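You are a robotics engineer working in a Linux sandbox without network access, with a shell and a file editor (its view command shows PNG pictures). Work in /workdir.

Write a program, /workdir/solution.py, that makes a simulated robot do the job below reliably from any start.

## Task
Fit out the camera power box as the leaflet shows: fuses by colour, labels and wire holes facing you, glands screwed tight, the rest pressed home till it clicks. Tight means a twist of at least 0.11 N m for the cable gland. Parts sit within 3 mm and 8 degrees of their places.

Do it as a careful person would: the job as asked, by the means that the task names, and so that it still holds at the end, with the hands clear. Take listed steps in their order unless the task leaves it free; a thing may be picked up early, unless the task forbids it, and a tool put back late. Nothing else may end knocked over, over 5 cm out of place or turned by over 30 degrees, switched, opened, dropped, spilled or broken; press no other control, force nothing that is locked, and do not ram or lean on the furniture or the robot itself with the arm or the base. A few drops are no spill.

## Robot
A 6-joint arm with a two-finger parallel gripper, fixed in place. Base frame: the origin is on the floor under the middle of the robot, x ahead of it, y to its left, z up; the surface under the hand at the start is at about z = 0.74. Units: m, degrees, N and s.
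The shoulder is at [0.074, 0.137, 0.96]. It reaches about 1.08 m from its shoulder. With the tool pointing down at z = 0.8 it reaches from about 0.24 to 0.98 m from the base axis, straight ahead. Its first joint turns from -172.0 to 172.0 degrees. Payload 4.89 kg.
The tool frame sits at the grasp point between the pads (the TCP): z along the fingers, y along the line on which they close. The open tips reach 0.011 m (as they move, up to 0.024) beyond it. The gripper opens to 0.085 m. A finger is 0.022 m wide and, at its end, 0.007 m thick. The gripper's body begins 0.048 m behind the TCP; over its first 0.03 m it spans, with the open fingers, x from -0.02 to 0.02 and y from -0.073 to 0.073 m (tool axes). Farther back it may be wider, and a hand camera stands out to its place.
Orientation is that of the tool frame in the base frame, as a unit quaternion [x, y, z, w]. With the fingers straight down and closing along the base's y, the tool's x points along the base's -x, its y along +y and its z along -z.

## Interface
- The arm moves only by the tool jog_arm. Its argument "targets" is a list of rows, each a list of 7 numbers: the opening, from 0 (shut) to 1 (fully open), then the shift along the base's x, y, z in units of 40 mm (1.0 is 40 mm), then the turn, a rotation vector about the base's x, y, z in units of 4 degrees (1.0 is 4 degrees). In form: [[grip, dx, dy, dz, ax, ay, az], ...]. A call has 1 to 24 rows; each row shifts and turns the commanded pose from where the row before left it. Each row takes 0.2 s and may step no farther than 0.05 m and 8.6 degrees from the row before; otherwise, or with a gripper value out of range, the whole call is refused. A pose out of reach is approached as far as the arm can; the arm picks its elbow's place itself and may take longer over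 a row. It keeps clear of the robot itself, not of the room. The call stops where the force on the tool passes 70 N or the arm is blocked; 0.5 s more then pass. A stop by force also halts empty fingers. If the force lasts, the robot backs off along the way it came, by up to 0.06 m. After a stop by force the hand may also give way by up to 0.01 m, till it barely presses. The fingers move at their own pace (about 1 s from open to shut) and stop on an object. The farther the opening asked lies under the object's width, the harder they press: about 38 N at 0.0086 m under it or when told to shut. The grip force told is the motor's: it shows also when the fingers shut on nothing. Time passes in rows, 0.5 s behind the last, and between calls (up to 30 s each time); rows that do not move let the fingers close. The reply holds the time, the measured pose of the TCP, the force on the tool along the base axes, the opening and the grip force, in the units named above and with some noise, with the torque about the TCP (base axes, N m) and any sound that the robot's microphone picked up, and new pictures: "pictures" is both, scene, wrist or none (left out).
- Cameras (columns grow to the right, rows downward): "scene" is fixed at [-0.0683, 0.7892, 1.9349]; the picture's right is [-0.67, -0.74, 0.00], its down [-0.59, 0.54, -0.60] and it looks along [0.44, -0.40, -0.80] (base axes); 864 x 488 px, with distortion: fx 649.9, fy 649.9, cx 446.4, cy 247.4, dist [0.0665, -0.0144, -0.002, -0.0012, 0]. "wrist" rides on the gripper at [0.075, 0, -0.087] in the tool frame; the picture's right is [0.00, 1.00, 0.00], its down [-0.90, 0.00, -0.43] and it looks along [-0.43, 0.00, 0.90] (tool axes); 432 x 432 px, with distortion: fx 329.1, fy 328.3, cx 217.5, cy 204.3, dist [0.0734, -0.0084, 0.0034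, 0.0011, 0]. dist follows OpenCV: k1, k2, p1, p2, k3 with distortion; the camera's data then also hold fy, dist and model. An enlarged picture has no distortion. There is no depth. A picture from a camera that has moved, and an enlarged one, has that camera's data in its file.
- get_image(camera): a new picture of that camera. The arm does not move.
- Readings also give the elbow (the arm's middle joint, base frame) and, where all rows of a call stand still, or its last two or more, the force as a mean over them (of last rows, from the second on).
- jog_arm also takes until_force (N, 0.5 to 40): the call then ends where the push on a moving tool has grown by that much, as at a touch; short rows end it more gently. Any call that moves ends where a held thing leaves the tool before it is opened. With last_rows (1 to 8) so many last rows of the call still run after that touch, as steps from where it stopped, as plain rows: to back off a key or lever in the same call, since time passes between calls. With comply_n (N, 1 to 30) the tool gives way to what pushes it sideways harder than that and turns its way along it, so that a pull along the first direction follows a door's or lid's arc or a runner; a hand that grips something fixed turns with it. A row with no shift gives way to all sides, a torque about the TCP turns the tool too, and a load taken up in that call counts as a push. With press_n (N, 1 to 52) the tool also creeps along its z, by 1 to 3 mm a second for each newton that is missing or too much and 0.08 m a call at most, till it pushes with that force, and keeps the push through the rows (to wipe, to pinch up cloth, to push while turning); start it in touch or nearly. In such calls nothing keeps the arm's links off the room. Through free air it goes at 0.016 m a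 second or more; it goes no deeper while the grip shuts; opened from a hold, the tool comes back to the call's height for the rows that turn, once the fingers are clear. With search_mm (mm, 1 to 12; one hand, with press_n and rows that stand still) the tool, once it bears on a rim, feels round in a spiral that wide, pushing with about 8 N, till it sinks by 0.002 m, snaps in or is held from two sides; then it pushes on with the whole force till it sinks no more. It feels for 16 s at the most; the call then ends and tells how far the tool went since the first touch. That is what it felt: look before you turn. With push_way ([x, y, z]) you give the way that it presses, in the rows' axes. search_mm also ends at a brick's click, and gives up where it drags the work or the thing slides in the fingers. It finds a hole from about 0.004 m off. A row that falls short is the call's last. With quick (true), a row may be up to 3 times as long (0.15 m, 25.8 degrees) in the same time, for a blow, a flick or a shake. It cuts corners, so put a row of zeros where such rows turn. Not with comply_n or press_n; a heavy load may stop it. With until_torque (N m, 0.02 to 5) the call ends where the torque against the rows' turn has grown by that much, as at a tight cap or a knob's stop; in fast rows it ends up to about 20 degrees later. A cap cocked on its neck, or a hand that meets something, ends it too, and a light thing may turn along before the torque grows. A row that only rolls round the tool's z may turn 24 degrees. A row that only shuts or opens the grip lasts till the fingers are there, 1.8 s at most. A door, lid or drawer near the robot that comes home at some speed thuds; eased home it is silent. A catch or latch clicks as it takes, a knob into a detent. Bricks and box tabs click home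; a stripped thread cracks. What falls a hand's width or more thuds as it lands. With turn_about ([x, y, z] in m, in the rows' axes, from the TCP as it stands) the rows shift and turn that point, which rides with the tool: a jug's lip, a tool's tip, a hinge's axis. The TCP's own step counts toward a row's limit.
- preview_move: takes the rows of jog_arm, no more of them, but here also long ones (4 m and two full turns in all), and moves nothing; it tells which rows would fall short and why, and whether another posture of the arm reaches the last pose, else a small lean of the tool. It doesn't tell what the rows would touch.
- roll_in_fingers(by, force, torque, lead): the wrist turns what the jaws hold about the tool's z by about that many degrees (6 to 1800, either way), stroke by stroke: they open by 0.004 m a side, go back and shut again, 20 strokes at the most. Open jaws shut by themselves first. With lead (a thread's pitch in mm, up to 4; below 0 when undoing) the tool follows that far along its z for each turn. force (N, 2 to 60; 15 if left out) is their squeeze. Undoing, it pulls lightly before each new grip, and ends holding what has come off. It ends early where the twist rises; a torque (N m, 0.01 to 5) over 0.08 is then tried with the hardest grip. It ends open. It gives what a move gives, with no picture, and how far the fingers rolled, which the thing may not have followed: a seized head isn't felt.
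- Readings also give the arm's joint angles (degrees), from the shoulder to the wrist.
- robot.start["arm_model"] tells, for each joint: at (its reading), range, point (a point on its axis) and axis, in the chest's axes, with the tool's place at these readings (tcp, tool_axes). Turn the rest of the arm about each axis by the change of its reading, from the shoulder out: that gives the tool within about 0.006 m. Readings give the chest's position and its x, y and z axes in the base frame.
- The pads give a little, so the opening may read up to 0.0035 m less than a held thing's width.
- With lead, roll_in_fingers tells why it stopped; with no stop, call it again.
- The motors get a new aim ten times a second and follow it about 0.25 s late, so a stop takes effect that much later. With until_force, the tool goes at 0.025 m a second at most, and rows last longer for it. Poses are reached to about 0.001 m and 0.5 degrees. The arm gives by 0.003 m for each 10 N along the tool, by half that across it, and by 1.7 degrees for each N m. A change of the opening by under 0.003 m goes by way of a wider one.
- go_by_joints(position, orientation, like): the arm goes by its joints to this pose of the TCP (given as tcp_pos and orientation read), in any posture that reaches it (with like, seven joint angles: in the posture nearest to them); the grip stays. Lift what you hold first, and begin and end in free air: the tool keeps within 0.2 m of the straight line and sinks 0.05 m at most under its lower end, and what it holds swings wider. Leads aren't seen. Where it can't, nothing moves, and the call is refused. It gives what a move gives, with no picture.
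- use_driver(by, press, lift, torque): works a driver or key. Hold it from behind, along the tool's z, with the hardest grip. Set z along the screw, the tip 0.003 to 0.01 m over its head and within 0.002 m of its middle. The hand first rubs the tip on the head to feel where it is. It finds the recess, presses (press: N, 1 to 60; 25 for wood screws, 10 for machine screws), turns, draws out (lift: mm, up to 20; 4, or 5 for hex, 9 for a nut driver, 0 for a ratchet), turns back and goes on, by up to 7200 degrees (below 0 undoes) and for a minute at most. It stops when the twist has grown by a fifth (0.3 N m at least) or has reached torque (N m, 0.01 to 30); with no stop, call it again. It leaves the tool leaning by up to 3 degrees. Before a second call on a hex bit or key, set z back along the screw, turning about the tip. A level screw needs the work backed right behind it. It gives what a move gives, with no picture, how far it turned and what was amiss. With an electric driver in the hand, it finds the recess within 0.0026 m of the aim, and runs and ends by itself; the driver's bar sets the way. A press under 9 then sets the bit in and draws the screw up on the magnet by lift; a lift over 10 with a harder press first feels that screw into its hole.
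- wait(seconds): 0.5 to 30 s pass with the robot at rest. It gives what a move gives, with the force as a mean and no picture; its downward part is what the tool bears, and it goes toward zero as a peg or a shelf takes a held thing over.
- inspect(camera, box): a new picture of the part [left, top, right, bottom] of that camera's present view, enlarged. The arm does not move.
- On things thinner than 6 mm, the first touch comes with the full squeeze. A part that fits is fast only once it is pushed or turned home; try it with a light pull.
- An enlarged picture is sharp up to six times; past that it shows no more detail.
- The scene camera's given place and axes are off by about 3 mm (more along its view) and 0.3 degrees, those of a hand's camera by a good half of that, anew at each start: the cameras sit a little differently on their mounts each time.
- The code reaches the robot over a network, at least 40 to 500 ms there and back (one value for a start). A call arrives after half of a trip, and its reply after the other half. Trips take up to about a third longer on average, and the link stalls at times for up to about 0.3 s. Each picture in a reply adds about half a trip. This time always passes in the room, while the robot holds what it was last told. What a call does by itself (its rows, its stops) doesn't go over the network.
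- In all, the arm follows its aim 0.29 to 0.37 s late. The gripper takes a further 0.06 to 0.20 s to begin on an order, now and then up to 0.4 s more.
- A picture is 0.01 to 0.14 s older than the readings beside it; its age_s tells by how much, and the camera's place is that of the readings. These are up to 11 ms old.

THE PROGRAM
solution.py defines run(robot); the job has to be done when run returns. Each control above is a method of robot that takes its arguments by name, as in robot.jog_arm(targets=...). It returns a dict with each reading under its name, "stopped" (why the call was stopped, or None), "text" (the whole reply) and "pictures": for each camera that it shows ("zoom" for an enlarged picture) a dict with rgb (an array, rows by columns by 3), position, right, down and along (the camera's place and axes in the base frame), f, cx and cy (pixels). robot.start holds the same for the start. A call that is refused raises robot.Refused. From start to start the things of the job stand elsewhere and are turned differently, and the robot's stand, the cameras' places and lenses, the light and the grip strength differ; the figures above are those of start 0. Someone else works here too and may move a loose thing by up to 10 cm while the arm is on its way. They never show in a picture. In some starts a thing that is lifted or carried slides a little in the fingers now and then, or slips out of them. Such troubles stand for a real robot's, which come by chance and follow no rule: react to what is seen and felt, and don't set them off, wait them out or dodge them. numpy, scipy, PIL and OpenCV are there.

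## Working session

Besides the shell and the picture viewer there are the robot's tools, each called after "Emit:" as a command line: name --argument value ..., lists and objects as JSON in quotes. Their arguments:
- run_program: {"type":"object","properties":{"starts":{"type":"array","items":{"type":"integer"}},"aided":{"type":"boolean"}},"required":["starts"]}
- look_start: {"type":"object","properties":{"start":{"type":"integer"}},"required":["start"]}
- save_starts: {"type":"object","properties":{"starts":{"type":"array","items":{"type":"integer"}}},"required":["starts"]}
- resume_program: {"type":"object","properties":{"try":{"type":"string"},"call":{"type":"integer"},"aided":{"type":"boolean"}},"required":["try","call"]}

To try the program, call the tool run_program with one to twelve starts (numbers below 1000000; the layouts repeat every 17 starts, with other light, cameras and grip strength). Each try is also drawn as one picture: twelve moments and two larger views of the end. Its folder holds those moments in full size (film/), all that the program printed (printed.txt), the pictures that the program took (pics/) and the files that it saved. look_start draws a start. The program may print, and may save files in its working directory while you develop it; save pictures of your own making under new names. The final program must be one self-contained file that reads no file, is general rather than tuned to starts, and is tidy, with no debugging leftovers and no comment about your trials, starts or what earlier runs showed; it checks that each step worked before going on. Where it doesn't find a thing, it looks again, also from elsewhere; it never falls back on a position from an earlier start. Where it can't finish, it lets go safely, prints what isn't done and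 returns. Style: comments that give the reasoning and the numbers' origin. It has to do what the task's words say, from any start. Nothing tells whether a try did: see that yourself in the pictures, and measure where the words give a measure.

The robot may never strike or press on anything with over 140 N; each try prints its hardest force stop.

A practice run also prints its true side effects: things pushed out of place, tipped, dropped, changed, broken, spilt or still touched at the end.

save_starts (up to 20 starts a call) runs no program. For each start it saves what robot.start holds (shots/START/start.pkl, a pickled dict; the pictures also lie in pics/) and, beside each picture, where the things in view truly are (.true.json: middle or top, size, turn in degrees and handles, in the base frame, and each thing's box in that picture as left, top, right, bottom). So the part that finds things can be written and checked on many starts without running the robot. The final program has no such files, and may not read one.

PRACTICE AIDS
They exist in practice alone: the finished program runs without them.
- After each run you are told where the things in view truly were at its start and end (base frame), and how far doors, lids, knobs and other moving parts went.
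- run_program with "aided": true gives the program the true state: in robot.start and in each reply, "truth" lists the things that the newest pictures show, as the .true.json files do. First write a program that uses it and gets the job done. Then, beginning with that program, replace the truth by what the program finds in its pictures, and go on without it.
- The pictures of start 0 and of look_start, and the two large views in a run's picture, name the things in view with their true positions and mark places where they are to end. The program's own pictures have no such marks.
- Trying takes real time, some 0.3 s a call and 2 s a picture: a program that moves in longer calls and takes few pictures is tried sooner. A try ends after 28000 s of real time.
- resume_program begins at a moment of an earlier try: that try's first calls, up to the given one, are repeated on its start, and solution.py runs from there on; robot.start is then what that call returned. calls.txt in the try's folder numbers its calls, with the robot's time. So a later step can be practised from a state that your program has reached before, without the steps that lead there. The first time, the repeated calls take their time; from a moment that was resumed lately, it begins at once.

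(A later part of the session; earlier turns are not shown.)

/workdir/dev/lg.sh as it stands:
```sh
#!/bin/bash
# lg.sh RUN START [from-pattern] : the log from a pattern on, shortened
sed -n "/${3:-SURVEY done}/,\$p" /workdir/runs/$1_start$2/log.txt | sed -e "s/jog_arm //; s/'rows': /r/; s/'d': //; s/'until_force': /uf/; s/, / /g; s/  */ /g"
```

```bash
cd /workdir && cat src/30_* src/35_* src/37_*
```

```text
# ---------------------------------------------------------------- pictures

def ramp(value, low, high):
    return np.clip((value - low) / (high - low), 0, 1)


def blurred(image, sigma):
    return cv2.GaussianBlur(image, (0, 0), sigma)


def contrast(change, level):
    """The size of a change of light as the eye would judge it; shadows count little."""
    mix = np.float32([[2.4, 2.4, 2.4], [10, -10, 0], [6, 6, -12]])
    return np.linalg.norm(change / (level + 0.004) ** 0.77 @ mix.T, axis=-1)


# Hue, its spread and the least saturation of each paint, once the mat is made white.
HUES = {'purple': (270, 18, 0.14), 'pink': (334, 14, 0.14), 'red': (2, 10, 0.25),
        'orange': (25, 11, 0.3), 'yellow': (52, 13, 0.4), 'green': (128, 16, 0.25)}


def likeness(paint, hue, saturation, value, red_clipped):
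    def hue_near(middle, spread):
        off = (hue - middle + 180) % 360 - 180
        if paint in ('pink', 'orange', 'yellow'):   # a clipped red channel pushes the hue from red
            off = np.where(red_clipped & (off * (180 - middle) > 0), off / 6, off)
        return ramp(abs(off), spread + 2, spread - 2)

    if paint in HUES:
        middle, spread, least = HUES[paint]
        return (hue_near(middle, spread) * ramp(saturation, least - 0.04, least + 0.04)
                * ramp(saturation * value, 0.06, 0.1))
    if paint == 'blue':     # a relay has hue 220 and saturation 0.62, the table 211.5 and 0.4
        return (ramp((hue - 211.5) / 9 + (saturation - 0.4) / 0.22, 0.75, 1.15)
                * hue_near(228, 16) * ramp(saturation, 0.16, 0.24))
    if paint == 'black':    # shadows are as dark, but yellowish on the mat and blue on the table
        shadow = hue_near(50, 50) * ramp(saturation, 0.04, 0.08) * ramp(value, 0.2, 0.28)
        return ramp(value, 0.56, 0.46) * ramp(saturation - 0.02 / (value + 0.01), 0.2, 0.12) * (1 - shadow)
    # The grey cap and the clear cover are bluer than the mat and paler than the table.
    least = 0.04 if paint == 'grey' else 0.026
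    return (hue_near(215, 35) * ramp(saturation, least - 0.008, least + 0.008)
            * ramp(saturation, 0.3, 0.24) * ramp(value, 0.25, 0.35) * ~red_clipped)


class View:
    """A picture with its camera's pose, and the cuboids that may hide things in it."""

    def __init__(self, picture, correction=np.eye(4), white=160):
        u, _, v = np.linalg.svd(np.c_[picture['right'], picture['down'], picture['along']])
        self.given = pose(picture['position'], u @ v)
        self.frame = self.given @ correction
        self.rgb = np.asarray(picture['rgb'], np.float32)
        self.focal = np.array([picture['f'], picture.get('fy', picture['f'])])
        self.centre = np.array([picture['cx'], picture['cy']])
        self.bulge = picture.get('dist', [0])[0]
        self.size = np.array(self.rgb.shape[1::-1])
        self.blockers = cuboids()
        self.white, self.cache = np.float32(white), {}

    @property
    def eye(self):
        return self.frame[:3, 3]

    def project(self, points):
        local = (points - self.eye) @ self.frame[:3, :3]
        flat = local[..., :2] / np.maximum(local[..., 2:], 1e-3)
        if self.bulge:
            flat = flat * (1 + self.bulge * dot(flat, flat))[..., None]
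        return flat * self.focal + self.centre

    def rays(self, pixels):
        flat = (np.asarray(pixels, float) - self.centre) / self.focal
        flat = flat / (1 + self.bulge * dot(flat, flat))[..., None]
        return unit(flat @ self.frame[:3, :2].T + self.frame[:3, 2])

    def hit(self, pixels, height):
        rays = self.rays(pixels)
        return self.eye + rays * (height - self.eye[2]) / np.minimum(rays[..., 2:], -1e-3)

    def pixel_size(self, point):
        return max((point - self.eye) @ self.frame[:3, 2], 0.02) / self.focal[0]

    def frames(self, points, border=2):
        pixels = self.project(points)
        return ((pixels > border) & (pixels < self.size - 1 - border)).all(-1)

    def shows(self, points):
        return self.frames(points) & ~behind(points, self.eye, self.blockers)

    def sample(self, image, points):
        """The image's values at a table of points."""
        return cv2.remap(image, self.project(points).astype(np.float32), None,
                         cv2.INTER_LINEAR, borderMode=cv2.BORDER_REPLICATE)

    def paint(self, name):
        """How much each pixel looks like the paint, from 0 to 1."""
        if 'hsv' not in self.cache:
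            smooth = blurred(self.rgb, 1.2)
            hue, saturation, value = cv2.split(cv2.cvtColor(smooth / self.white, cv2.COLOR_RGB2HSV))
            saturation[smooth.min(2) > 240] = 0       # burnt out: its tint is the balance's own
            self.cache['hsv'] = hue, saturation, value, smooth[..., 0] > 247
        if name not in self.cache:
            self.cache[name] = np.float32(likeness(name, *self.cache['hsv']))
        return self.cache[name]

    def light(self, sigma):
        """The picture in linear light, in which a blurred edge stays in its place."""
        if sigma not in self.cache:
            self.cache[sigma] = blurred(((self.rgb + 14) / 269) ** 2.4, sigma)   # sRGB's curve
        return self.cache[sigma]

    def edge_offsets(self, points, sideways, reach):
        """How far sideways of each point the best edge lies, and how sharp a step it is."""
        pixel = self.pixel_size(points.mean(0))
        stride = int(np.ceil(reach / pixel / 16))
        steps = around(max(reach, 3 * pixel) + 2 * stride * pixel, stride * pixel)
        profile = self.sample(self.light(0.5 + 0.6 * stride),
                              points[:, None] + steps[:, None] * sideways[:, None])
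        change = profile[:, 2:] - profile[:, :-2]
        slope = contrast(change, profile.mean(1, keepdims=True))
        before, here, after = slope[:, :-2], slope[:, 1:-1], slope[:, 2:]
        steps = steps[2:-2]
        peaks = contrast(change[:, 1:-1], profile[:, 2:-2]) * ((here >= before) & (here >= after))
        best = (np.sqrt(peaks) * np.exp(-0.7 * (steps / steps[-1]) ** 2)).argmax(1)
        a, b, c, peak = (v[np.arange(len(points)), best] for v in (before, here, after, peaks))
        between = np.clip(0.5 * (c - a) / np.maximum(2 * b - a - c, 1e-6), -0.5, 0.5)
        return steps[best] + between * stride * pixel, peak


def level_grid(frame, xs, ys, z):
    """A table of points (mm) in a level plane of the frame: rows along x, columns along y."""
    return apply(frame, grid(xs, ys, [z]) * MM).reshape(len(xs), len(ys), 3)


# ----------------------------------------------- the box and the calibration

TABLE_GUESS = 0.74     # given with the task; the calibration measures the true height


def greenness(view):
    r, g, b = cv2.split(blurred(view.rgb, 0.8))
    return ramp((g - np.maximum(r, b)) / (g + 10), 0.04, 0.14)


def rough_box(view):
    """The box's pose from its green board, which way round from the bands across it."""
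    green, best = greenness(view), (0.3, None)
    closed = cv2.morphologyEx(np.uint8(green > 0.5), cv2.MORPH_CLOSE, np.ones((9, 9)))
    height = TABLE_GUESS - MAT[4] * MM
    ys = np.arange(-8, 117, 6)
    bare = np.vstack([grid([8, 16, 24, 60], ys, [BOARD_TOP]),
                      grid(np.arange(-80, 61, 10), [-16, 124], [BOARD_TOP])]) * MM
    covered = np.vstack([grid([LABEL_X, FUSE_X - 6, FUSE_X + 6, -92, 74], ys, [BOARD_TOP]),
                         grid(np.arange(-80, 61, 10), [-28], [BOARD_TOP])]) * MM
    shifts = grid(around(30 * MM, 3 * MM), around(30 * MM, 3 * MM), [0])
    for outline in cv2.findContours(closed, cv2.RETR_EXTERNAL, cv2.CHAIN_APPROX_SIMPLE)[0]:
        flat = view.hit(outline[:, 0], height + BOARD_TOP * MM)[:, :2]
        middle, sides, heading = cv2.minAreaRect(np.float32(flat))
        if min(sides) < 0.11 or max(sides) > 0.2:
            continue
        for yaw in heading + (np.arange(4)[:, None] * 90 + around(9, 3)).ravel():
            axes = turn(Z, yaw)
            box = pose([*middle, height] - axes @ cuboids(BOARD)[0, 0] * [1, 1, 0], axes)
            on, off = (view.sample(green, apply(box, p) + shifts[:, None]).mean(1)
                       for p in (bare, covered))
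            score = on - off
            if score.max() > best[0]:
                best = score.max(), shifted(box, shifts[score.argmax()])
    return best[1]


def locate_labels(view, box, swing, reach=20):
    """The box's pose as one close view shows it, by correlating the two rows of labels."""
    green, best = greenness(view), (0.45, None)
    xs, ys, margin = np.arange(-82, 26, 0.5), np.arange(-18, 126, 0.5), 2 * reach
    x, y = np.meshgrid(xs, ys, indexing='ij')
    in_column = abs(y[..., None] - np.array(COLUMNS)).min(2) < 10.5
    marked = in_column & ((abs(x - LABEL_X) < 5.5) | (abs(x + 74) < 3))
    template = np.float32(~marked & ((abs(x - FUSE_X) > 12) | (abs(y - COLUMNS[2]) > 64)))
    wide = [v[0] + 0.5 * np.arange(-margin, len(v) + margin) for v in (xs, ys)]
    for yaw in around(swing, 1.0):
        frame = box @ turned_about(cuboids(BOARD)[0, 0], turn(Z, yaw))
        match = cv2.matchTemplate(view.sample(green, level_grid(frame, *wide, BOARD_TOP)),
                                  template, cv2.TM_CCOEFF_NORMED)
        _, score, _, (column, row) = cv2.minMaxLoc(match)
        if score > best[0]:
            best = score, frame @ pose(np.array([row - margin, column - margin, 0]) * 0.5 * MM)
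    return best[1]


def calibrate(views, boxes):
    """The camera's correction and the box's pose that make all views agree.

    Each edge found of a label spans a plane through the lens, in which the
    model's edge has to lie. Also gives the mean distance that is left.
    """
    marks, planes = board_marks(), []
    for view, box in zip(views, boxes):
        box = refine(marks, box, [view], (1.5, 0.8), resting(box))
        points, sideways, _ = marks.seen_edges(apply(inverse(box), view.eye))
        there, sideways = apply(box, points), sideways @ box[:3, :3].T
        offsets, steps = view.edge_offsets(there, sideways, 0.8 * MM)
        sight = unit(there + offsets[:, None] * sideways - view.eye)
        normals = unit(sideways - sight * dot(sideways, sight)[:, None]) @ view.frame[:3, :3]
        good = view.shows(there) & (steps > 0.8) & (abs(offsets) < 0.9 * MM)
        planes.append((view.given, points[good], normals[good]))

    def unpack(v):
        return (pose(v[:3] * MM, turn(v[3:6], 1)), boxes[0] @ pose(v[6:9] * MM, turn(Z, v[9])))

    def misfit(v):
        correction, box = unpack(v)
        return np.concatenate([dot(apply(inverse(given @ correction) @ box, points), normals) / MM
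                               for given, points, normals in planes])

    found = least_squares(misfit, np.zeros(10), loss='soft_l1', f_scale=0.2, diff_step=None)
    return *unpack(found.x), abs(found.fun).mean() * MM


# ------------------------------------------------- fitting shapes to pictures

def belief(frame, shifts, turns, axes=np.eye(3)):
    """A pose believed to so many mm along, and so many degrees about, the given axes."""
    weights = np.zeros((6, 6))
    weights[:3, :3] = axes / (np.array(shifts) * MM) ** 2 @ axes.T
    weights[3:, 3:] = axes / np.radians(turns) ** 2 @ axes.T
    return frame, weights


def resting(frame):
    """Free to slide and turn on what it stands on, and no more."""
    return belief(frame, (30, 30, 0.02), (0.02, 0.02, 30))


def loose(frame):
    return belief(frame, (10, 10, 5), (15, 15, 30))


def refine(shape, frame, views, reaches, prior):
    """Moves the shape till its edges lie on those of the pictures, sought ever nearer (mm)."""
    believed, trust = prior
    for reach in np.array(reaches) * MM:
        middle, rows, gaps, weights = apply(frame, shape.middle), [], [], []
        for view in views:
            points, sideways, clear = shape.seen_edges(apply(inverse(frame), view.eye))
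            points, sideways = apply(frame, points), sideways @ frame[:3, :3].T
            seen = view.shows(points)
            if seen.sum() > 5:
                points, sideways = points[seen], sideways[seen]
                offsets, steps = view.edge_offsets(points, sideways, reach)
                rows.append(np.c_[sideways, cross(points - middle, sideways)])
                gaps.append(offsets)
                # Neighbours err alike, so a view counts as 20 samples good to 0.1 mm.
                weights.append(ramp(steps, 0.08, 0.6) * np.where(clear[seen], 1, 0.3)
                               * 20 / len(seen) / (0.1 * MM) ** 2)
        if not rows:
            break
        rows, gaps, weights = np.vstack(rows), np.concatenate(gaps), np.concatenate(weights)
        back = np.r_[apply(believed, shape.middle) - middle,
                     np.radians(turn_between(frame, believed))]
        change = np.zeros(6)
        for scale in reach * np.array([1, 0.5, 0.3, 0.25]):
            robust = rows.T * weights / (1 + ((gaps - rows @ change) / scale) ** 2) ** 2
            change = np.linalg.solve(robust @ rows + trust, robust @ gaps + trust @ back)
        frame = shifted(turned_about(middle, turn(np.degrees(change[3:]), 1)) @ frame, change[:3])
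    return frame


def outline_scores(kind, orientations, view, point, axes):
    """How well the paint round the point matches the silhouette, by orientation and by shift."""
    shape = kind.shape
    cell = 1.2 * shape.step
    half = int(shape.radius / cell) + 4
    size, steps = 2 * half + 1, around((2 * half - 3) * cell, cell)
    table = (point + grid(steps, steps) @ axes[:2]).reshape(len(steps), len(steps), 3)
    paint = view.sample(blurred(view.paint(kind.paint), 0.4 * cell / view.pixel_size(point)), table)
    windows = np.lib.stride_tricks.sliding_window_view(paint, (size, size))
    local = np.float32(axes @ orientations.reshape(-1, 3, 3))

    def silhouettes(name):
        faces = shape.faces[shape.paints == name].T
        cells = np.int32(local[:, :2] @ np.float32((faces[:3] - shape.middle[:, None]) / cell) + half + 0.5)
        index = (np.arange(len(local))[:, None] * size + cells[:, 0]) * size + cells[:, 1]
        strip = np.zeros((len(local) * size, size), np.float32)
        strip.flat[index[local[:, 2] @ np.float32(faces[3:]) > 0]] = 1
        return cv2.morphologyEx(strip, cv2.MORPH_CLOSE, np.ones((3, 3)))

    inside = silhouettes(kind.paint)
    # Paint is wanted just inside the outline and not just outside it.
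    weights = (inside - 0.9 * blurred(inside, 2.0)) * np.maximum(inside, 1 - silhouettes('any'))
    weights, inside = weights.reshape(len(local), -1), inside.reshape(len(local), -1)
    scores = weights / (dot(weights, inside)[:, None] + 1e-6) @ windows.reshape(-1, size * size).T
    return scores.reshape(*orientations.shape[:2], *windows.shape[:2]), steps[half:-half]


def rough_fits(kind, views, point):
    """Likely poses from two views. A shift across both lines of sight is the same in both."""
    sights = [unit(view.eye - point) for view in views]
    across = unit(cross(*sights))
    axes = [np.array([across, cross(sight, across), sight]) for sight in sights]
    (first, shifts), (second, _) = (outline_scores(kind, kind.orientations, view, point, frame)
                                    for view, frame in zip(views, axes))
    both, fits = (first.max(3) + second.max(3)) / 2, []
    merit = both.max((1, 2))
    for up in np.argsort(-merit - 0.15 * kind.square)[:7]:
        if merit[up] < max(0.2, 0.6 * merit.max()):
            continue
        yaw, row = np.unravel_index(both[up].argmax(), both[up].shape)
        normals, sums = np.zeros((3, 3)), np.zeros(3)
        for view, scores, frame in zip(views, (first, second), axes):
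            ray = unit(point + shifts[[row, scores[up, yaw, row].argmax()]] @ frame[:2] - view.eye)
            normals += np.eye(3) - np.outer(ray, ray)
            sums += view.eye - ray * (ray @ view.eye)
        rotation = kind.orientations[up, yaw]
        fits.append(pose(np.linalg.solve(normals, sums) - rotation @ kind.shape.middle, rotation))
    return fits


def agreement(kind, frame, views):
    """The shares of the model's edges and of its paint that the pictures confirm."""
    totals = np.zeros((2, 2))
    for view in views:
        eye = apply(inverse(frame), view.eye)
        points, sideways, clear = kind.shape.seen_edges(eye)
        points, sideways = apply(frame, points), sideways @ frame[:3, :3].T
        slack = 0.25 * MM + 1.5 * view.pixel_size(points.mean(0))
        offsets, steps = view.edge_offsets(points, sideways, 2 * slack)
        weights = view.shows(points) * np.where(clear, 1, 0.5)
        totals[0] += weights @ (ramp(steps, 0.05, 0.35) * np.exp(-(offsets / slack) ** 2)), weights.sum()
        points, paints, facing = kind.shape.seen_faces(eye)
        points = apply(frame, points)
        weights = facing * view.shows(points)
        for paint in set(paints) - {'any'}:
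            mine = paints == paint
            found = view.sample(view.paint(kind.paint if paint == 'other' else paint), points[None, mine])[0]
            # Labels, holes and plugs are small but tell which way round the part is.
            share = weights[mine] * (1 if paint == kind.paint else 2)
            totals[1] += share @ (1 - found if paint == 'other' else found), share.sum()
    return totals[:, 0] / (totals[:, 1] + 2)


def merit_of(kind, frame, views):
    """The grey cap is so like the mat that a true fit of it confirms a tenth less."""
    return agreement(kind, frame, views).mean() * (1.1 if kind is GREY_CAP else 1)


def within(limits, frame, points, inset=1):
    """Whether the points lie over an area (mm) of the frame."""
    x, y, _ = apply(inverse(frame), points).T / MM
    return ((x > limits[0] + inset) & (x < limits[1] - inset)
            & (y > limits[2] + inset) & (y < limits[3] - inset))


def identify(kind, views, point, bench, guesses=()):
    """Poses of a part of this kind near the point, each with its merit, the best first."""
    shape = kind.shape

    def fitted(frame, reaches):
        frame = refine(shape, frame, views, np.array(reaches) * (shape.step / MM) ** 0.5, loose(frame))
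        corners = apply(frame, shape.corners)
        sunk = (bench.ground(corners) - corners[:, 2]).max()
        known = any(np.linalg.norm(apply(frame, shape.middle) - part.middle) < 4.5 * MM
                    for part in bench.parts)
        unlikely = 0.3 * ramp(sunk, 1.5 * MM, 5 * MM) + 0.5 * known + 0.06 * (frame[2, 2] < -0.7)
        return merit_of(kind, frame, views) - unlikely, frame

    def ranked(fits):
        return sorted(fits, key=lambda fit: -fit[0])

    fits = ranked([fitted(frame, (3, 2.5, 2, 1.5, 1))
                   for frame in [*guesses, *rough_fits(kind, views[-2:], point)]])
    if fits:
        fits += [fitted(fits[0][1] @ other, (1.5, 1, 0.7)) for other in kind.lookalikes]
    return ranked(fits)


def follow_slide(kind, frame, view, closing, grounded):
    """The share of a held part's edges that the view confirms, and the part's pose.

    It can slide and turn in the pads' plane; while grounded, only on the level. One
    picture tells depth to 0.5 mm at best, so the old pose stands unless a change is plain.
    """
    shape, middle = kind.shape, apply(frame, kind.shape.middle)
    across = unit(cross(closing, Z if grounded else view.eye - middle))
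    axes = np.c_[across, closing, cross(across, closing)]

    def fitted(start, *trusts):
        for trust in trusts:
            shifts, twist = ((1, 0.3, 0.1), 1) if grounded else ((trust, 0.3, trust), min(5 * trust, 4))
            start = refine(shape, start, [view], (1.5, 1, 0.7, 0.5), belief(start, shifts, (2, twist, 2), axes))
        return agreement(kind, start, [view])[0], start

    edges, found = fitted(frame, 0.3)
    if edges < 0.75:
        starts = [shifted(turned_about(middle, turn(closing, twist)) @ frame, slide * across)
                  for slide, twist in grid(around(6 * MM, 1.5 * MM), around(10, 10))]
        other, slid = max((fitted(start, 1, 2) for start in starts), key=lambda fit: fit[0])
        if other > max(edges + 0.4 * (1 - edges), 0.65):
            edges, found = other, slid
    moved = np.linalg.norm(apply(found, shape.middle) - middle)
    if edges < 0.65 or (moved < 0.5 * MM and kind.apart(found, frame) < 2.5 and not grounded):
        return edges, frame
    return fitted(found, *[min(moved / MM, 3)] * 2)


def cloths(views, bench):
    """Cuboids over the wide green and yellow patches outside the box."""
    table = level_grid(bench.mat, np.arange(TABLE[0], 400, 5), np.arange(*TABLE[2:4], 5), 5)
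    covered = np.zeros(table.shape[:2], bool)
    for view in views:
        paint = view.sample(view.paint('green') + view.paint('yellow'), table) * view.frames(table)
        _, labels, stats, _ = cv2.connectedComponentsWithStats(np.uint8(paint > 0.5))
        covered |= (labels > 0) & (stats[labels, cv2.CC_STAT_AREA] > 200)    # over 50 square cm
    cells = table[::3, ::3][covered[::3, ::3]]
    cells = cells[~within(BOX, bench.box, cells, -20)]
    return placed(pose(cells), cuboids(span(0, 0, 15, 15, -13, 20))).reshape(-1, 5, 3)


def sightings(kind, views, bench):
    """Blots of the kind's paint and outline, as (strength, place, eye), the strongest first."""
    cell, found = 2.5, []
    xs, ys = np.arange(TABLE[0], 300, cell), np.arange(TABLE[2] + 15, TABLE[3] - 15, cell)
    table = level_grid(bench.mat, xs, ys, kind.shape.middle[2] / MM - 4)
    width = np.sort(kind.body[4])[:2].mean() / MM / cell       # half the blot's width, in cells
    for view in views:
        pixels = np.float32(view.project(table))
        paint = cv2.remap(view.paint(kind.paint), pixels, None, cv2.INTER_LINEAR)
        blot = blurred(paint, 0.8 * width) - blurred(paint, 2.2 * width)
        peaks = (blot > 0.15) & (blot == cv2.dilate(blot, np.ones((int(2 * width) | 1,) * 2)))
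        # More of the paint all round means a cloth or the board rather than a part.
        crowding = cv2.blur(paint, (int(12 * width),) * 2)[peaks]
        for place, crowd in zip(table[peaks], crowding):
            sight = unit(view.eye - place)
            axes = np.array([unit(cross(X, sight)), unit(cross(sight, cross(X, sight))), sight])
            scores, shifts = outline_scores(kind, kind.orientations[kind.square], view, place, axes)
            best = np.unravel_index(scores.argmax(), scores.shape)
            # The part is where the ray through the blot first comes near the ground.
            ray = view.hit(view.project(place + shifts[list(best[2:])] @ axes[:2]),
                           place[2] + np.arange(64, -7, -2)[:, None] * MM)
            place = ray[np.argmax(ray[:, 2] - bench.ground(ray) < kind.shape.middle[2])]
            if view.shows(place[None])[0] and within(TABLE, bench.mat, place):
                found.append((scores.max() - 0.5 * crowd - 0.15 * within(BOX, bench.box, place),
                              place, view.eye))
    return sorted(found, key=lambda sighting: -sighting[0])
```

```bash
cd /workdir && dev/lg.sh 013 40 | grep -E "MOVE|SETBACK|PINCH|dev\)|pop|PROUD" | cut -c1-150 | tail -75
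```

```text
MOVE orange fuse False 32.6 14.0 15.0 [ 0. 24.39 7.67] #393
MOVE orange fuse True 20.3 60.0 30.0 [ -0. -19.89 29.11] #421
PROUD orange fuse 0.9 True snap
MOVE red fuse False 27.8 0.0 0.0 [ 0. 22.46 6.65] #454
MOVE red fuse True 20.5 60.0 30.0 [ 0. 19.89 29.11] #478
PROUD red fuse 1.1 True snap
MOVE purple fuse False 35.8 30.0 30.0 [ 0. 25.15 15.04] #509
MOVE purple fuse True 20.5 60.0 30.0 [ -0. -19.89 29.11] #535
PROUD purple fuse 1.3 True snap
MOVE pink fuse False 39.9 15.0 15.0 [ -3.92 -25.95 9.4 ] #564
MOVE pink fuse True 20.6 60.0 30.0 [ 0. 19.89 29.11] #594
PROUD pink fuse 0.2 True snap
MOVE fuse cover True 15.8 25.0 25.0 [ 0. 28. 36.18] #622
PROUD fuse cover -1.6 True snap
MOVE terminal block True 3.5 0.0 0.0 [ 0. 0. 35.23] #659
the held thing left the tool (dev)
SETBACK the arm stopped on its way #681
MOVE terminal block False #698
PINCH 9.2 0.015000000000000001
MOVE terminal block True 3.5 0.0 0.0 [ 0. 0. 35.23] #724
PROUD terminal block 0.5 True snap
MOVE terminal block True 3.6 0.0 0.0 [ 0. 0. 35.23] #756
the held thing left the tool (dev)
SETBACK the arm stopped on its way #771
MOVE terminal block True 3.6 0.0 0.0 [ 0. 0. 35.23] #826
PROUD terminal block -0.1 True snap
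MOVE terminal block True 6.4 0.0 0.0 [ 0. 0. 43.21] #860
PROUD terminal block -0.8 True snap
MOVE terminal block False #886
PINCH 4.5 0.022
MOVE terminal block False #942
PINCH 4.3 0.022
MOVE terminal block False #1002
MOVE terminal block False 19.6 0.0 0.0 [19.69 -0. 6.7 ] #1054
MOVE terminal block False 13.8 40.0 50.0 [20.07 -0. 26.32] #1120
MOVE terminal block False #1156
MOVE terminal block False #1180
PINCH 4.5 0.0215
SETBACK the fingers did not close squarely on the terminal block #1192
MOVE terminal block False #1204
PINCH 4.7 0.0215
SETBACK the fingers did not close squarely on the terminal block #1215
MOVE terminal block False #1228
MOVE terminal block False #1253
PINCH 13.2 0.015000000000000001
 #1265 t=2077.5 {r1 [0.0 0.0 0.0]} p=[674.6 432.0 789.2] F=[-0.02 0.18 0.3] w=16.4 g=42.7 ['heard: pop']
MOVE terminal block True 3.5 0.0 0.0 [ 0. 0. 35.23] #1278
SETBACK the terminal block is not where it was #1283
MOVE terminal block False 14.4 30.0 60.0 [21.44 -0. 22.46] #1300
MOVE terminal block True 3.5 0.0 0.0 [ 0. 0. 35.23] #1322
PROUD terminal block 0.2 True snap
MOVE terminal block False #1351
PINCH 4.1 0.0145
MOVE terminal block False 18.0 0.0 0.0 [ 0. 18.25 14.7 ] #1375
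MOVE terminal block False 13.4 40.0 50.0 [ 0. 18.87 25.31] #1401
MOVE terminal block True 3.6 0.0 0.0 [ 0. 0. 35.23] #1426
PROUD terminal block 0.4 True snap
MOVE relay True 3.9 10.0 10.0 [ 0. 2.99 36.83] #1452
PROUD relay -0.1 True snap
MOVE relay False #1486
PINCH 8.1 0.019999999999999997
MOVE relay False #1510
PINCH 5.5 0.020999999999999998
MOVE relay False 9.7 30.0 30.0 [ 0. 12.44 33.45] #1534
MOVE relay True 2.6 0.0 0.0 [ 0. 0. 35.05] #1562
PROUD relay 1.0 True snap
MOVE surge guard True 3.8 10.0 10.0 [ 0. 2.46 38.87] #1591
PROUD surge guard -0.2 True snap
MOVE battery False 4.8 11.0 0.0 [ 0. 0. 44.92] #1627
MOVE battery True 1.9 0.0 0.0 [ 0. 0. 44.92] #1652
PROUD battery 0.0 False 
MOVE red cap True 4.5 0.0 0.0 [ 0. 0. 27.65] #1683
PROUD red cap 1.0 True snap
MOVE grey cap True 5.7 10.0 10.0 [ 0.35 -0. 28.56] #1707
PROUD grey cap 0.8 True snap
```

```bash
cd /workdir && dev/lg.sh 013 40 | grep -v "{r3 " | awk '/MOVE terminal block False #886/,/MOVE terminal block False #1156/' | grep -E "MOVE|SETBACK|PINCH|measure|recheck|hold|heard" | cut -c1-170
```

```text
MOVE terminal block False #886
PINCH 4.5 0.022
recheck terminal block #888 d [-0.11 0.19 -0.03] r [ 0.02 -0.21 0.09] [0.92 0.98]
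recheck terminal block #891 d [ 0.08 0.07 -0.23] r [-0.15 -0.21 -0.12] [0.91 0.99]
recheck terminal block #894 d [ 0.09 0.05 -0.23] r [-0.17 -0.11 -0.05] [0.88 0.99]
hold terminal block #896 d [ 1.53 0.06 -0.03] r [ 0.18 0.77 -8.74] [0.93]
measure terminal block 2 0.94 0.18 [-130.46 100.79 7.03] 90
MOVE terminal block False #942
PINCH 4.3 0.022
recheck terminal block #944 d [-0.16 -0.28 -0.03] r [ 0.02 -0.24 0.07] [0.93 0.99]
recheck terminal block #948 d [-0.02 0.01 0.08] r [ 0.1 -0.11 0.06] [0.9 0.99]
recheck terminal block #950 d [-0.07 0.03 0.12] r [ 0.13 -0.1 0.12] [0.63 0.97]
hold terminal block #952 d [1.3 0.08 0.04] r [ 1.19 -1.17 -6.94] [0.89]
measure terminal block 2 0.94 0.17 [-131.02 100.58 7.11] 90
MOVE terminal block False #1002
measure terminal block 2 0.93 0.16 [-136.34 113.88 7.08] 90
MOVE terminal block False 19.6 0.0 0.0 [19.69 -0. 6.7 ] #1054
recheck terminal block #1056 d [-0. 0.34 0.01] r [ 0.06 -0.36 -0.05] [0.88 0.97]
recheck terminal block #1059 d [ 0.06 -0.16 -0.25] r [-0.02 -0.06 -0.06] [0.81 0.64]
recheck terminal block #1066 d [-0.1 -0.11 0.32] r [-0.21 -0.04 -0.22] [0.9 0.7]
hold terminal block #1068 d [-0.12 0.15 0. ] r [-0.09 -0.17 0.15] [0.91]
hold terminal block #1071 d [0. 0. 0.] r [0. 0. 0.] [0.9]
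hold terminal block #1073 d [0. 0. 0.] r [0. 0. 0.] [0.89]
measure terminal block 2 0.92 0.17 [-129.36 80.06 7.27] 90
MOVE terminal block False 13.8 40.0 50.0 [20.07 -0. 26.32] #1120
recheck terminal block #1122 d [-0.1 0.17 0.22] r [ 0.04 -0.31 0.01] [0.89 0.99]
recheck terminal block #1125 d [-0.03 0. 0.14] r [-0.07 -0.15 -0.07] [0.88 0.96]
recheck terminal block #1127 d [-0.07 -0. -0.08] r [ 0. 0.8 -0.04] [0.84 0.87]
hold terminal block #1129 d [-0.89 0.14 0.76] r [ 0.98 1.21 -0.11] [0.81]
hold terminal block #1133 d [0. 0. 0.] r [0. 0. 0.] [0.87]
hold terminal block #1135 d [0. 0. 0.] r [0. 0. 0.] [0.87]
measure terminal block 2 0.94 0.13 [-128.84 -140.17 11.8 ] 0
measure terminal block 2 0.76 0.02 [-81.2 76.56 17.1 ] 92
measure terminal block 4 0.89 0.05 [-81.59 75.97 16.81] 90
MOVE terminal block False #1156
```

```bash
cd /workdir && dev/lg.sh 013 40 | grep -v "{r3 " | awk '/MOVE relay False #1486/,/MOVE relay True 2.6/' | cut -c1-170; python3 dev/sb.py 011
```

```text
MOVE relay False #1486
PINCH 8.1 0.019999999999999997
 #1487 t=2444.5 {r11 [41.5 360.8 -106.1]} p=[752.2 763.2 853.4] F=[0.36 1.02 0.56] w=24.5 g=0.0 
recheck relay #1488 d [-0.59 0.06 0.78] r [-0.24 -0.1 0.58] [0.79 0.9 ]
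 #1489 t=2448.0 {uf5.0 r13 [0.1 8.0 -50.4]} p=[754.2 769.4 805.5] F=[-0.27 -0.05 0.1] w=24.5 g=0.1 
recheck relay #1494 d [-0.21 0.04 0.09] r [-0.01 -0.2 0.06] [0.78 0.83]
 #1495 t=2456.1 {uf5.0 r9 [-1.0 6.0 -32.9]} p=[752.1 778.4 769.6] F=[0.07 -0.2 0.02] w=24.5 g=0.1 
recheck relay #1498 d [-0.03 0.02 -0.08] r [-0.08 0.14 -0.04] [0.7 0.94]
 #1499 t=2460.6 {r1 [0.0 0.0 0.0]} p=[751.6 777.0 770.1] F=[-0.01 -0.09 0.63] w=20.1 g=39.2 
hold relay #1500 d [0. 0. 0.] r [0. 0. 0.] [0.49]
 #1501 t=2464.0 {r9 [4.4 -16.3 88.0]} p=[756.0 759.8 857.1] F=[-0.18 -0.37 -0.16] w=20.1 g=39.7 
 #1503 t=2469.3 {uf3 r16 [0.0 0.0 -68.0]} p=[756.5 763.0 790.8] F=[-0.34 0.13 -0.33] w=20.1 g=38.8 
 #1504 t=2474.6 {uf2 r24 [-0.9 -0.9 -23.7]} p=[756.5 763.4 770.2] F=[0.5 0.4 0.7] w=20.1 g=38.8 stopped in row 23: the force on the tool changed by as much as was asked; 
 #1505 t=2475.7 {r1 [0.0 0.0 0.0]} p=[756.5 763.4 770.2] F=[-0.03 0.03 0.11] w=24.9 g=0.0 
 #1506 t=2478.3 {r9 [3.3 -15.6 85.2]} p=[759.4 747.5 855.4] F=[-0.15 0.03 -0.02] w=24.9 g=0.0 
 #1507 t=2480.5 {r7 [-91.5 44.0 29.9]} p=[668.6 789.9 885.7] F=[-0.32 0.01 -0.21] w=85.2 g=0.1 
 #1509 t=2483.0 {r8 [151.3 -158.4 -26.4]} p=[818.8 632.6 859.7] F=[-0.03 -0.44 -0.23] w=85.2 g=0.0 
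measure relay 2 0.86 0.08 [ 29.27 447.17 8.74] 1
MOVE relay False #1510
PINCH 5.5 0.020999999999999998
 #1511 t=2486.3 {r7 [-53.2 121.3 -4.3]} p=[764.1 753.7 853.6] F=[0.22 0.11 0.48] w=26.4 g=0.0 
recheck relay #1512 d [-0.29 -0.2 0.54] r [-0.25 -0.23 0.08] [0.82 0.91]
 #1513 t=2489.8 {uf5.0 r13 [0.1 9.0 -50.6]} p=[766.1 763.1 803.6] F=[0.38 -0.13 0.17] w=26.4 g=0.1 
recheck relay #1516 d [-0.16 0.32 0.13] r [-1.74 0.76 0.44] [0.77 0.83]
 #1517 t=2495.1 {uf5.0 r8 [-1.0 4.6 -26.8]} p=[762.3 768.0 775.9] F=[0.26 0.02 0.0] w=26.4 g=0.0 
recheck relay #1522 d [ 0.05 0.21 -0.17] r [ 0.5 0.46 -0.91] [0.8 0.99]
 #1523 t=2502.0 {r1 [0.0 0.0 0.0]} p=[763.7 767.2 775.9] F=[-0.27 0.06 0.7] w=20.0 g=36.1 
hold relay #1524 d [0. 0. 0.] r [0. 0. 0.] [0.48]
 #1525 t=2505.2 {r9 [5.2 -17.8 87.9]} p=[769.5 749.2 862.6] F=[-0.24 -0.14 -0.22] w=20.0 g=36.2 
 #1526 t=2506.8 {r4 [-22.2 -14.3 1.6]} p=[746.6 734.5 863.6] F=[-0.56 0.06 -0.48] w=20.0 g=36.4 
 #1527 t=2510.7 {uf3 r16 [0.0 0.0 -67.4]} p=[745.5 734.3 796.3] F=[0.07 -0.2 -0.24] w=20.0 g=36.5 
 #1528 t=2516.1 {uf2 r24 [0.9 0.2 -23.2]} p=[746.4 734.6 776.4] F=[1.4 0.0 2.3] w=20.0 g=36.6 stopped in row 24: the force on the tool changed by as much as was asked; th
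 #1529 t=2517.3 {r1 [0.0 0.0 0.0]} p=[746.2 734.4 776.1] F=[0.07 -0.01 0.46] w=24.9 g=0.0 
 #1530 t=2519.8 {r9 [7.8 -12.5 79.4]} p=[754.8 721.3 855.3] F=[-0.04 -0.27 -0.01] w=24.9 g=0.0 
 #1531 t=2521.6 {r5 [7.6 -105.5 15.3]} p=[760.9 615.5 872.6] F=[-0.32 -0.76 -0.53] w=84.9 g=0.0 
 #1533 t=2524.1 {r8 [-116.0 188.8 1.2]} p=[645.2 806.4 873.1] F=[-0.23 0.24 0.12] w=84.9 g=0.0 
measure relay 2 0.86 0.14 [ 6.84 423.96 8.6 ] 1
MOVE relay False 9.7 30.0 30.0 [ 0. 12.44 33.45] #1534
 #1535 t=2526.8 {r5 [106.1 -60.8 -19.3]} p=[753.7 744.9 853.2] F=[0.43 -0.23 -0.15] w=25.3 g=0.0 
recheck relay #1536 d [0.06 0.18 0.18] r [-0.06 -0.46 -0.25] [0.89 0.96]
 #1537 t=2530.4 {uf5.0 r13 [-2.5 0.9 -51.4]} p=[749.2 745.7 800.9] F=[0.0 -0.18 -0.07] w=25.3 g=0.1 
recheck relay #1540 d [-0.05 -0.05 0.03] r [ 0.07 -0.19 0.04] [0.84 0.93]
 #1541 t=2535.7 {uf5.0 r8 [-0.0 0.5 -29.3]} p=[751.1 745.1 771.1] F=[-0.23 -0.08 0.0] w=25.3 g=0.1 
recheck relay #1547 d [-0.15 0.03 0.23] r [-0.06 0.03 -0.01] [0.81 0.93]
 #1548 t=2543.9 {r1 [0.0 0.0 0.0]} p=[751.3 745.2 773.6] F=[0.41 0.01 -0.02] w=19.9 g=42.5 
hold relay #1549 d [-1.32 0.17 0.77] r [0.04 1.16 0.65] [0.85]
 #1550 t=2546.7 {r9 [-0.2 0.3 88.6]} p=[751.2 745.2 862.0] F=[0.18 0.05 -0.17] w=19.9 g=43.0 
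 #1551 t=2552.2 {r24 [11.7 -581.3 -1.1]} p=[764.1 165.7 861.0] F=[-0.1 -0.4 0.3] w=19.9 g=42.7 
hold relay #1553 d [0. 0. 0.] r [0. 0. 0.] [0.84]
 #1554 t=2558.1 {uf5.0 r18 [-1.0 -1.4 -75.2]} p=[751.4 140.9 785.9] F=[-0.26 -0.07 -0.18] w=19.9 g=42.5 
hold relay #1555 d [0. 0. 0.] r [0. 0. 0.] [0.84]
 #1556 t=2560.4 {uf2 r12 [0.6 0.6 -9.0]} p=[752.4 141.0 781.5] F=[0.3 -0.5 -0.7] w=19.9 g=43.1 stopped in row 7: the force on the tool changed by as much as was asked; th
 #1557 t=2561.5 {r1 [0.0 0.0 0.0]} p=[752.4 141.0 781.5] F=[0.09 0.04 -0.05] w=24.5 g=0.0 
 #1558 t=2564.0 {r9 [-0.2 0.3 72.2]} p=[751.0 142.0 854.1] F=[-0.17 -0.12 -0.33] w=24.5 g=0.1 
 #1559 t=2566.1 {r6 [-48.4 99.9 45.5]} p=[704.5 242.8 899.1] F=[-0.4 -0.19 -0.13] w=85.1 g=0.1 
 #1561 t=2568.6 {r8 [109.9 -192.6 1.1]} p=[814.3 48.6 901.8] F=[0.38 -0.49 0.03] w=85.1 g=0.1 
measure relay 2 0.9 0.16 [ 8.88 -181.04 16.57] 1
MOVE relay True 2.6 0.0 0.0 [ 0. 0. 35.05] #1562
16: 
17: BATTEST  [-9.53  2.62 44.59]; BATTEST -0.00017317717473452898
18: gland GONE #125; orange SHIFT #289; SLIP #416; BATTEST  [-11.88   0.48  44.42]; BATTEST -0.00015499464931711948
19: 
20: purple GONE #192; SLIP #317; surge guard GONE #742
21: battery GONE #683
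22: purple SHIFT #365; TB GONE #614
23: SURVEY done {'battery': 1}; relay SLID #637; SHOVE relay #678; SHOVE relay #694
24: SURVEY done {'grey cap': 1}; FMET orange #251; red GONE #323
25: gland GONE #133; SLIP #592
26: red SHIFT #311; cover GONE #483; SLIP #651; SLIP #769; SLIP #859
27: fuse cover GONE #423; SLIP #566; SLIP #806
```

```bash
cd /workdir; for s in 28 29 37; do echo "== $s"; dev/lg.sh 013 $s | grep -E "MOVE|SETBACK|PINCH|measure|dev\)|heard" | tail -32 | cut -c1-140 | awk '!seen[$0]++' | tail -22; done
```

```text
== 28
MOVE terminal block False 4.0 0.0 0.0 [ 0. 0. 31.23] #350
measure terminal block 2 0.93 0.18 [-129.82 99.39 11.36] 1
MOVE terminal block False 4.0 0.0 0.0 [ 0. 0. 31.23] #378
measure terminal block 2 0.92 0.18 [-131.05 99.91 11.42] 1
MOVE terminal block False 4.0 0.0 0.0 [ 0. 0. 31.23] #399
measure terminal block 2 0.91 0.18 [-130.3 98.94 11.92] 0
MOVE terminal block False 4.0 0.0 0.0 [ 0. 0. 31.23] #422
measure terminal block 2 0.92 0.18 [-130.28 99.26 12.04] 1
MOVE terminal block False 4.0 0.0 0.0 [ 0. 0. 31.23] #447
measure terminal block 2 0.91 0.18 [-130.74 100.41 11.99] 0
MOVE terminal block False 4.0 0.0 0.0 [ 0. 0. 31.23] #471
measure terminal block 2 0.91 0.18 [-129.88 99.15 11.72] 1
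MOVE terminal block False 4.0 0.0 0.0 [ 0. 0. 31.23] #500
measure terminal block 2 0.93 0.18 [-130.32 99.75 12.02] 1
MOVE terminal block False 4.0 0.0 0.0 [ 0. 0. 31.23] #522
measure terminal block 2 0.91 0.18 [-130.66 99.77 11.99] 0
MOVE terminal block False 4.0 0.0 0.0 [ 0. 0. 31.23] #546
measure terminal block 2 0.92 0.18 [-129.07 100.94 11.72] 0
MOVE terminal block False 4.0 0.0 0.0 [ 0. 0. 31.23] #567
measure terminal block 2 0.93 0.18 [-130.3 99.56 11.85] 1
MOVE terminal block False 4.0 0.0 0.0 [ 0. 0. 31.23] #590
measure terminal block 2 0.92 0.18 [-130.92 100.22 11.93] 1
== 29
MOVE terminal block False 4.1 0.0 0.0 [ 0. 0. 31.23] #716
measure terminal block 2 0.91 0.17 [-130.29 59.73 12.01] 0
MOVE terminal block False 4.0 0.0 0.0 [ 0. 0. 31.23] #737
measure terminal block 2 0.92 0.18 [-130.91 59.62 12.06] 0
MOVE terminal block False 4.0 0.0 0.0 [ 0. 0. 31.23] #763
measure terminal block 2 0.92 0.18 [-129.83 60.71 11.9 ] 1
MOVE terminal block False 4.0 0.0 0.0 [ 0. 0. 31.23] #786
measure terminal block 2 0.91 0.18 [-129.86 59.76 12.06] 1
MOVE terminal block False 4.0 0.0 0.0 [ 0. 0. 31.23] #808
measure terminal block 2 0.91 0.17 [-130.38 59.87 11.84] 0
MOVE terminal block False 4.0 0.0 0.0 [ 0. 0. 31.23] #834
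measure terminal block 2 0.91 0.17 [-129.84 59.63 12.16] 1
MOVE terminal block False 4.0 0.0 0.0 [ 0. 0. 31.23] #859
measure terminal block 2 0.92 0.18 [-130.73 59.1 11.97] 1
MOVE terminal block False 4.0 0.0 0.0 [ 0. 0. 31.23] #880
measure terminal block 2 0.92 0.18 [-130.3 59.93 11.96] 1
MOVE terminal block False 4.0 0.0 0.0 [ 0. 0. 31.23] #900
measure terminal block 2 0.92 0.18 [-130.61 59.7 12.05] 1
MOVE terminal block False 4.0 0.0 0.0 [ 0. 0. 31.23] #922
measure terminal block 2 0.91 0.16 [-131.04 60.15 11.81] 1
MOVE terminal block False 4.0 0.0 0.0 [ 0. 0. 31.23] #942
measure terminal block 2 0.92 0.17 [-130.73 60.03 12.12] 0
== 37
measure purple fuse 2 0.92 0.08 [271.46 -50.56 1.45] 90
MOVE purple fuse False #595
SETBACK the fingers cannot get at the purple fuse #595
measure purple fuse 2 0.9 0.09 [271.51 -50.59 0.92] 90
MOVE purple fuse False #601
SETBACK the fingers cannot get at the purple fuse #601
measure purple fuse 2 0.94 0.1 [271.48 -50.82 1.62] 90
MOVE purple fuse False #607
SETBACK the fingers cannot get at the purple fuse #607
measure purple fuse 2 0.9 0.09 [271.47 -50.62 1.34] 90
MOVE purple fuse False #613
SETBACK the fingers cannot get at the purple fuse #613
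measure purple fuse 2 0.93 0.1 [271.51 -50.74 1.63] 90
MOVE purple fuse False #619
SETBACK the fingers cannot get at the purple fuse #619
measure purple fuse 2 0.91 0.1 [271.3 -50.52 1.24] 90
MOVE purple fuse False #625
SETBACK the fingers cannot get at the purple fuse #625
measure purple fuse 2 0.91 0.09 [271.49 -50.67 1.51] 90
MOVE purple fuse False #631
SETBACK the fingers cannot get at the purple fuse #631
measure purple fuse 2 0.93 0.1 [271.7 -50.77 1.3 ] 90
```

```bash
cd /workdir && dev/lg.sh 013 34 | grep -v "{r3 " | awk '/dev\)/,/#216$/' | cut -c1-150 | head -60; cat dev/stuck.py; ls runs/013_start34 runs/013_start34/film
```

```text
the held thing left the tool (dev)
SETBACK the arm stopped on its way #134
 #135 t=227.0 {r1 [0.0 0.0 0.0]} p=[545.6 49.2 868.4] F=[0.01 0.06 -0.05] w=16.2 g=0.0 
 #136 t=229.1 {r6 [-15.2 130.2 87.5]} p=[530.8 179.6 957.4] F=[-0.32 0.99 0.55] w=85.3 g=0.0 
box 0.3 [-0.1 -0.06 -0. ] 0.0
 #138 t=231.5 {r4 [11.1 -20.1 -49.4]} p=[543.5 158.1 905.7] F=[-0.17 -0.11 -0.31] w=85.3 g=0.0 
 #140 t=234.5 {r8 [-2.7 -220.9 4.1]} p=[539.7 -63.5 910.4] F=[-0.38 -0.72 -0.28] w=85.3 g=0.2 
 #142 t=237.7 {r8 [3.3 113.7 216.2]} p=[541.1 51.8 1126.4] F=[-0.43 0.66 0.86] w=85.3 g=0.1 
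 #145 t=240.6 {r5 [121.8 -1.4 0.1]} p=[664.2 47.8 1125.1] F=[0.77 -0.22 0.74] w=85.3 g=0.1 
 #148 t=244.3 {r8 [-118.5 -62.1 -225.7]} p=[543.5 -12.5 903.3] F=[0.09 -0.43 -0.44] w=85.3 g=0.1 
 #150 t=247.2 {r8 [-0.1 220.3 -5.8]} p=[544.4 209.7 895.6] F=[-0.31 0.66 -0.15] w=85.3 g=0.1 
measure gland 2 0.73 0.14 [-53.12 -83.1 21.26] 179
 #152 t=251.1 {r10 [99.8 -53.6 6.0]} p=[645.6 154.5 900.6] F=[0.06 -0.03 0.29] w=85.3 g=0.2 
 #154 t=254.2 {r8 [-192.8 -111.1 2.4]} p=[451.3 43.8 903.0] F=[-0.87 -0.45 0.02] w=85.3 g=0.1 
measure gland 4 0.74 0.16 [-53.12 -83.1 21.23] 180
 #156 t=261.3 {r24 [83.4 -24.1 17.1]} p=[535.0 19.5 921.1] F=[-1.1 -0.4 -0.1] w=85.3 g=0.0 
 #157 t=263.1 {r4 [7.2 -1.4 2.3]} p=[542.9 17.1 923.2] F=[0.19 -0.18 0.1] w=85.3 g=0.1 
 #159 t=266.1 {r8 [101.7 190.7 -56.0]} p=[645.3 209.7 869.5] F=[0.25 0.78 -0.02] w=85.3 g=0.1 
measure gland 6 0.69 0.16 [-53.16 -83.17 21.32] 179
MOVE gland False #160
PINCH 4.6 0.0225
 #161 t=272.3 {r14 [-95.4 -116.7 -15.7]} p=[549.4 92.8 852.2] F=[0.19 -0.31 -0.08] w=27.8 g=0.0 
recheck gland #162 d [-0.19 0.23 0.14] r [-0.44 0.45 -0.35] [0.7 0.83]
 #163 t=275.7 {uf5.0 r10 [0.9 0.7 -38.4]} p=[549.6 92.8 813.4] F=[0.12 -0.1 0.27] w=27.8 g=0.0 
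recheck gland #169 d [-0.04 -0.07 0.08] r [-0.41 0.17 -0.21] [0.67 0.78]
 #170 t=286.0 {uf5.0 r6 [0.2 0.4 -18.7]} p=[551.1 93.5 794.6] F=[0.3 0.05 -0.19] w=27.8 g=0.1 
recheck gland #171 d [0. 0.08 0.02] r [-0.03 0.19 -0.04] [0.61 0.81]
 #172 t=288.1 {r1 [0.0 0.0 0.0]} p=[551.1 93.5 794.7] F=[0.14 0.16 0.25] w=26.9 g=39.6 
SETBACK the fingers did not close squarely on the gland #172
 #173 t=289.5 {r1 [0.0 0.0 0.0]} p=[551.1 93.5 794.7] F=[0.0 0.06 0.03] w=32.2 g=0.1 
 #174 t=292.0 {r8 [0.5 -0.3 58.6]} p=[551.9 92.1 853.3] F=[-0.09 -0.11 0.18] w=32.2 g=0.2 
 #175 t=295.0 {r10 [-21.5 87.3 102.7]} p=[529.2 180.7 955.9] F=[-0.13 0.1 0.32] w=85.0 g=0.1 
box 0.3 [ 0.14 0.1 -0. ] 0.02
 #177 t=297.3 {r4 [17.1 25.4 -54.6]} p=[546.3 206.8 901.7] F=[0.63 0.18 -0.12] w=85.0 g=0.1 
 #179 t=300.4 {r8 [2.0 -222.6 0.9]} p=[548.1 -16.2 900.9] F=[-0.14 -0.67 0.0] w=85.0 g=0.0 
measure gland 2 0.75 0.16 [-52.87 -83.35 21.26] 180
 #181 t=304.3 {r10 [-95.3 60.1 2.1]} p=[453.3 44.5 903.9] F=[-0.26 0.2 -0.11] w=85.0 g=0.0 
 #183 t=307.4 {r8 [191.4 111.0 -2.3]} p=[644.1 155.3 901.8] F=[0.76 0.41 -0.07] w=85.0 g=0.1 
measure gland 4 0.75 0.15 [-52.89 -83.31 21.26] 180
 #185 t=314.5 {r24 [1.0 48.5 -32.9]} p=[646.0 202.9 869.0] F=[1.2 -0.3 -0.4] w=85.0 g=0.1 
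 #186 t=316.2 {r4 [-0.2 4.1 -1.8]} p=[645.9 208.0 867.2] F=[0.04 -0.14 0.14] w=85.0 g=0.1 
 #188 t=319.3 {r8 [-103.8 -189.2 54.9]} p=[540.5 18.1 920.2] F=[-0.77 -0.36 0.29] w=85.0 g=0.1 
measure gland 6 0.71 0.15 [-52.9 -83.39 21.23] 180
MOVE gland False #189
SETBACK the fingers cannot get at the gland #189
 #190 t=328.8 {r21 [-10.3 161.0 35.7]} p=[530.5 178.5 958.4] F=[-0.04 -0.19 0.1] w=85.0 g=0.0 
box 0.3 [-0.05 0.15 -0. ] 0.0
 #192 t=331.1 {r4 [16.2 26.9 -57.0]} p=[546.5 206.1 901.6] F=[0.54 0.51 -0.42] w=85.0 g=0.0 
 #194 t=334.1 {r8 [2.1 -222.5 1.3]} p=[549.0 -18.1 900.8] F=[-0.29 -0.83 0.04] w=85.0 g=0.1 
measure gland 2 0.73 0.13 [-52.8 -83.21 21.44] 179
 #196 t=338.1 {r10 [-95.3 61.2 2.4]} p=[453.1 43.6 903.6] F=[-0.24 0.35 0.38] w=85.0 g=0.1 
 #198 t=341.1 {r8 [191.2 112.2 -1.7]} p=[642.9 157.0 902.3] F=[0.46 0.5 0.0] w=85.0 g=0.0 
measure gland 4 0.74 0.16 [-52.8 -83.26 21.28] 180
 #200 t=348.3 {r24 [1.8 46.5 -33.2]} p=[647.0 202.5 868.3] F=[-0.4 0.7 0.5] w=85.0 g=0.1 
 #201 t=350.0 {r4 [-0.1 4.0 -1.8]} p=[647.4 207.0 867.5] F=[-0.13 0.09 -0.17] w=85.0 g=0.2 
 #203 t=353.0 {r8 [-105.3 -188.7 54.7]} p=[543.0 18.0 921.7] F=[-0.48 -0.9 0.11] w=85.0 g=0.1 
measure gland 6 0.7 0.16 [-52.92 -83.23 21.35] 180
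MOVE gland False #204
PINCH 4.4 0.0225
 #205 t=360.5 {r21 [12.2 78.2 -70.4]} p=[553.8 96.3 851.0] F=[0.03 0.11 -0.09] w=27.6 g=0.0 
from ov import *
from rec import load
import re
# stuck.py RUN starts : last close pictures of the part that could not be got at
ims=[]
for s in sys.argv[2:]:
    d=f'/workdir/runs/{sys.argv[1]}_start{s}'; L=open(d+'/log.txt').read()
    name,n=re.findall(r'MOVE (.*?) False #(\d+)',L)[-1]; n=int(n)
    o,b,arm=state(d,f'st/{n}.pkl'); R=load(d+'/rec.pkl')
    v=View(R[n][2]['pictures']['zoom'],o['corr'],o['white'])
    ps=[p for p in b.loose(BYNAME[name]) if within(BOX,b.box,p.middle)]
    for p in ps: print(s,n,name,apply(inverse(b.box),p.middle)/MM,(inverse(b.box)@p.frame)[:3,2],(inverse(b.box)@p.frame)[:3,0])
    im=cv2.resize(overlay(v,[(p.kind.shape,p.frame) for p in ps],gain=1.3),(380,380)); ims.append(cv2.putText(im,s,(2,16),0,0.6,(255,0,255)))
ims+=[0*ims[0]]*(-len(ims)%3)
cv2.imwrite('/workdir/v/a.png',np.vstack([np.hstack(ims[i:i+3]) for i in range(0,len(ims),3)]))
runs/013_start34:
calls.txt
film
film.png
fits.pkl
log.txt
ov
pics
printed.txt
rec.pkl
solution.py
st
state.pkl

runs/013_start34/film:
00_0s.png
01_43s.png
02_74s.png
03_117s.png
04_164s.png
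05_227s.png
06_288s.png
07_415s.png
08_575s.png
09_754s.png
10_841s.png
11_962s.png
```

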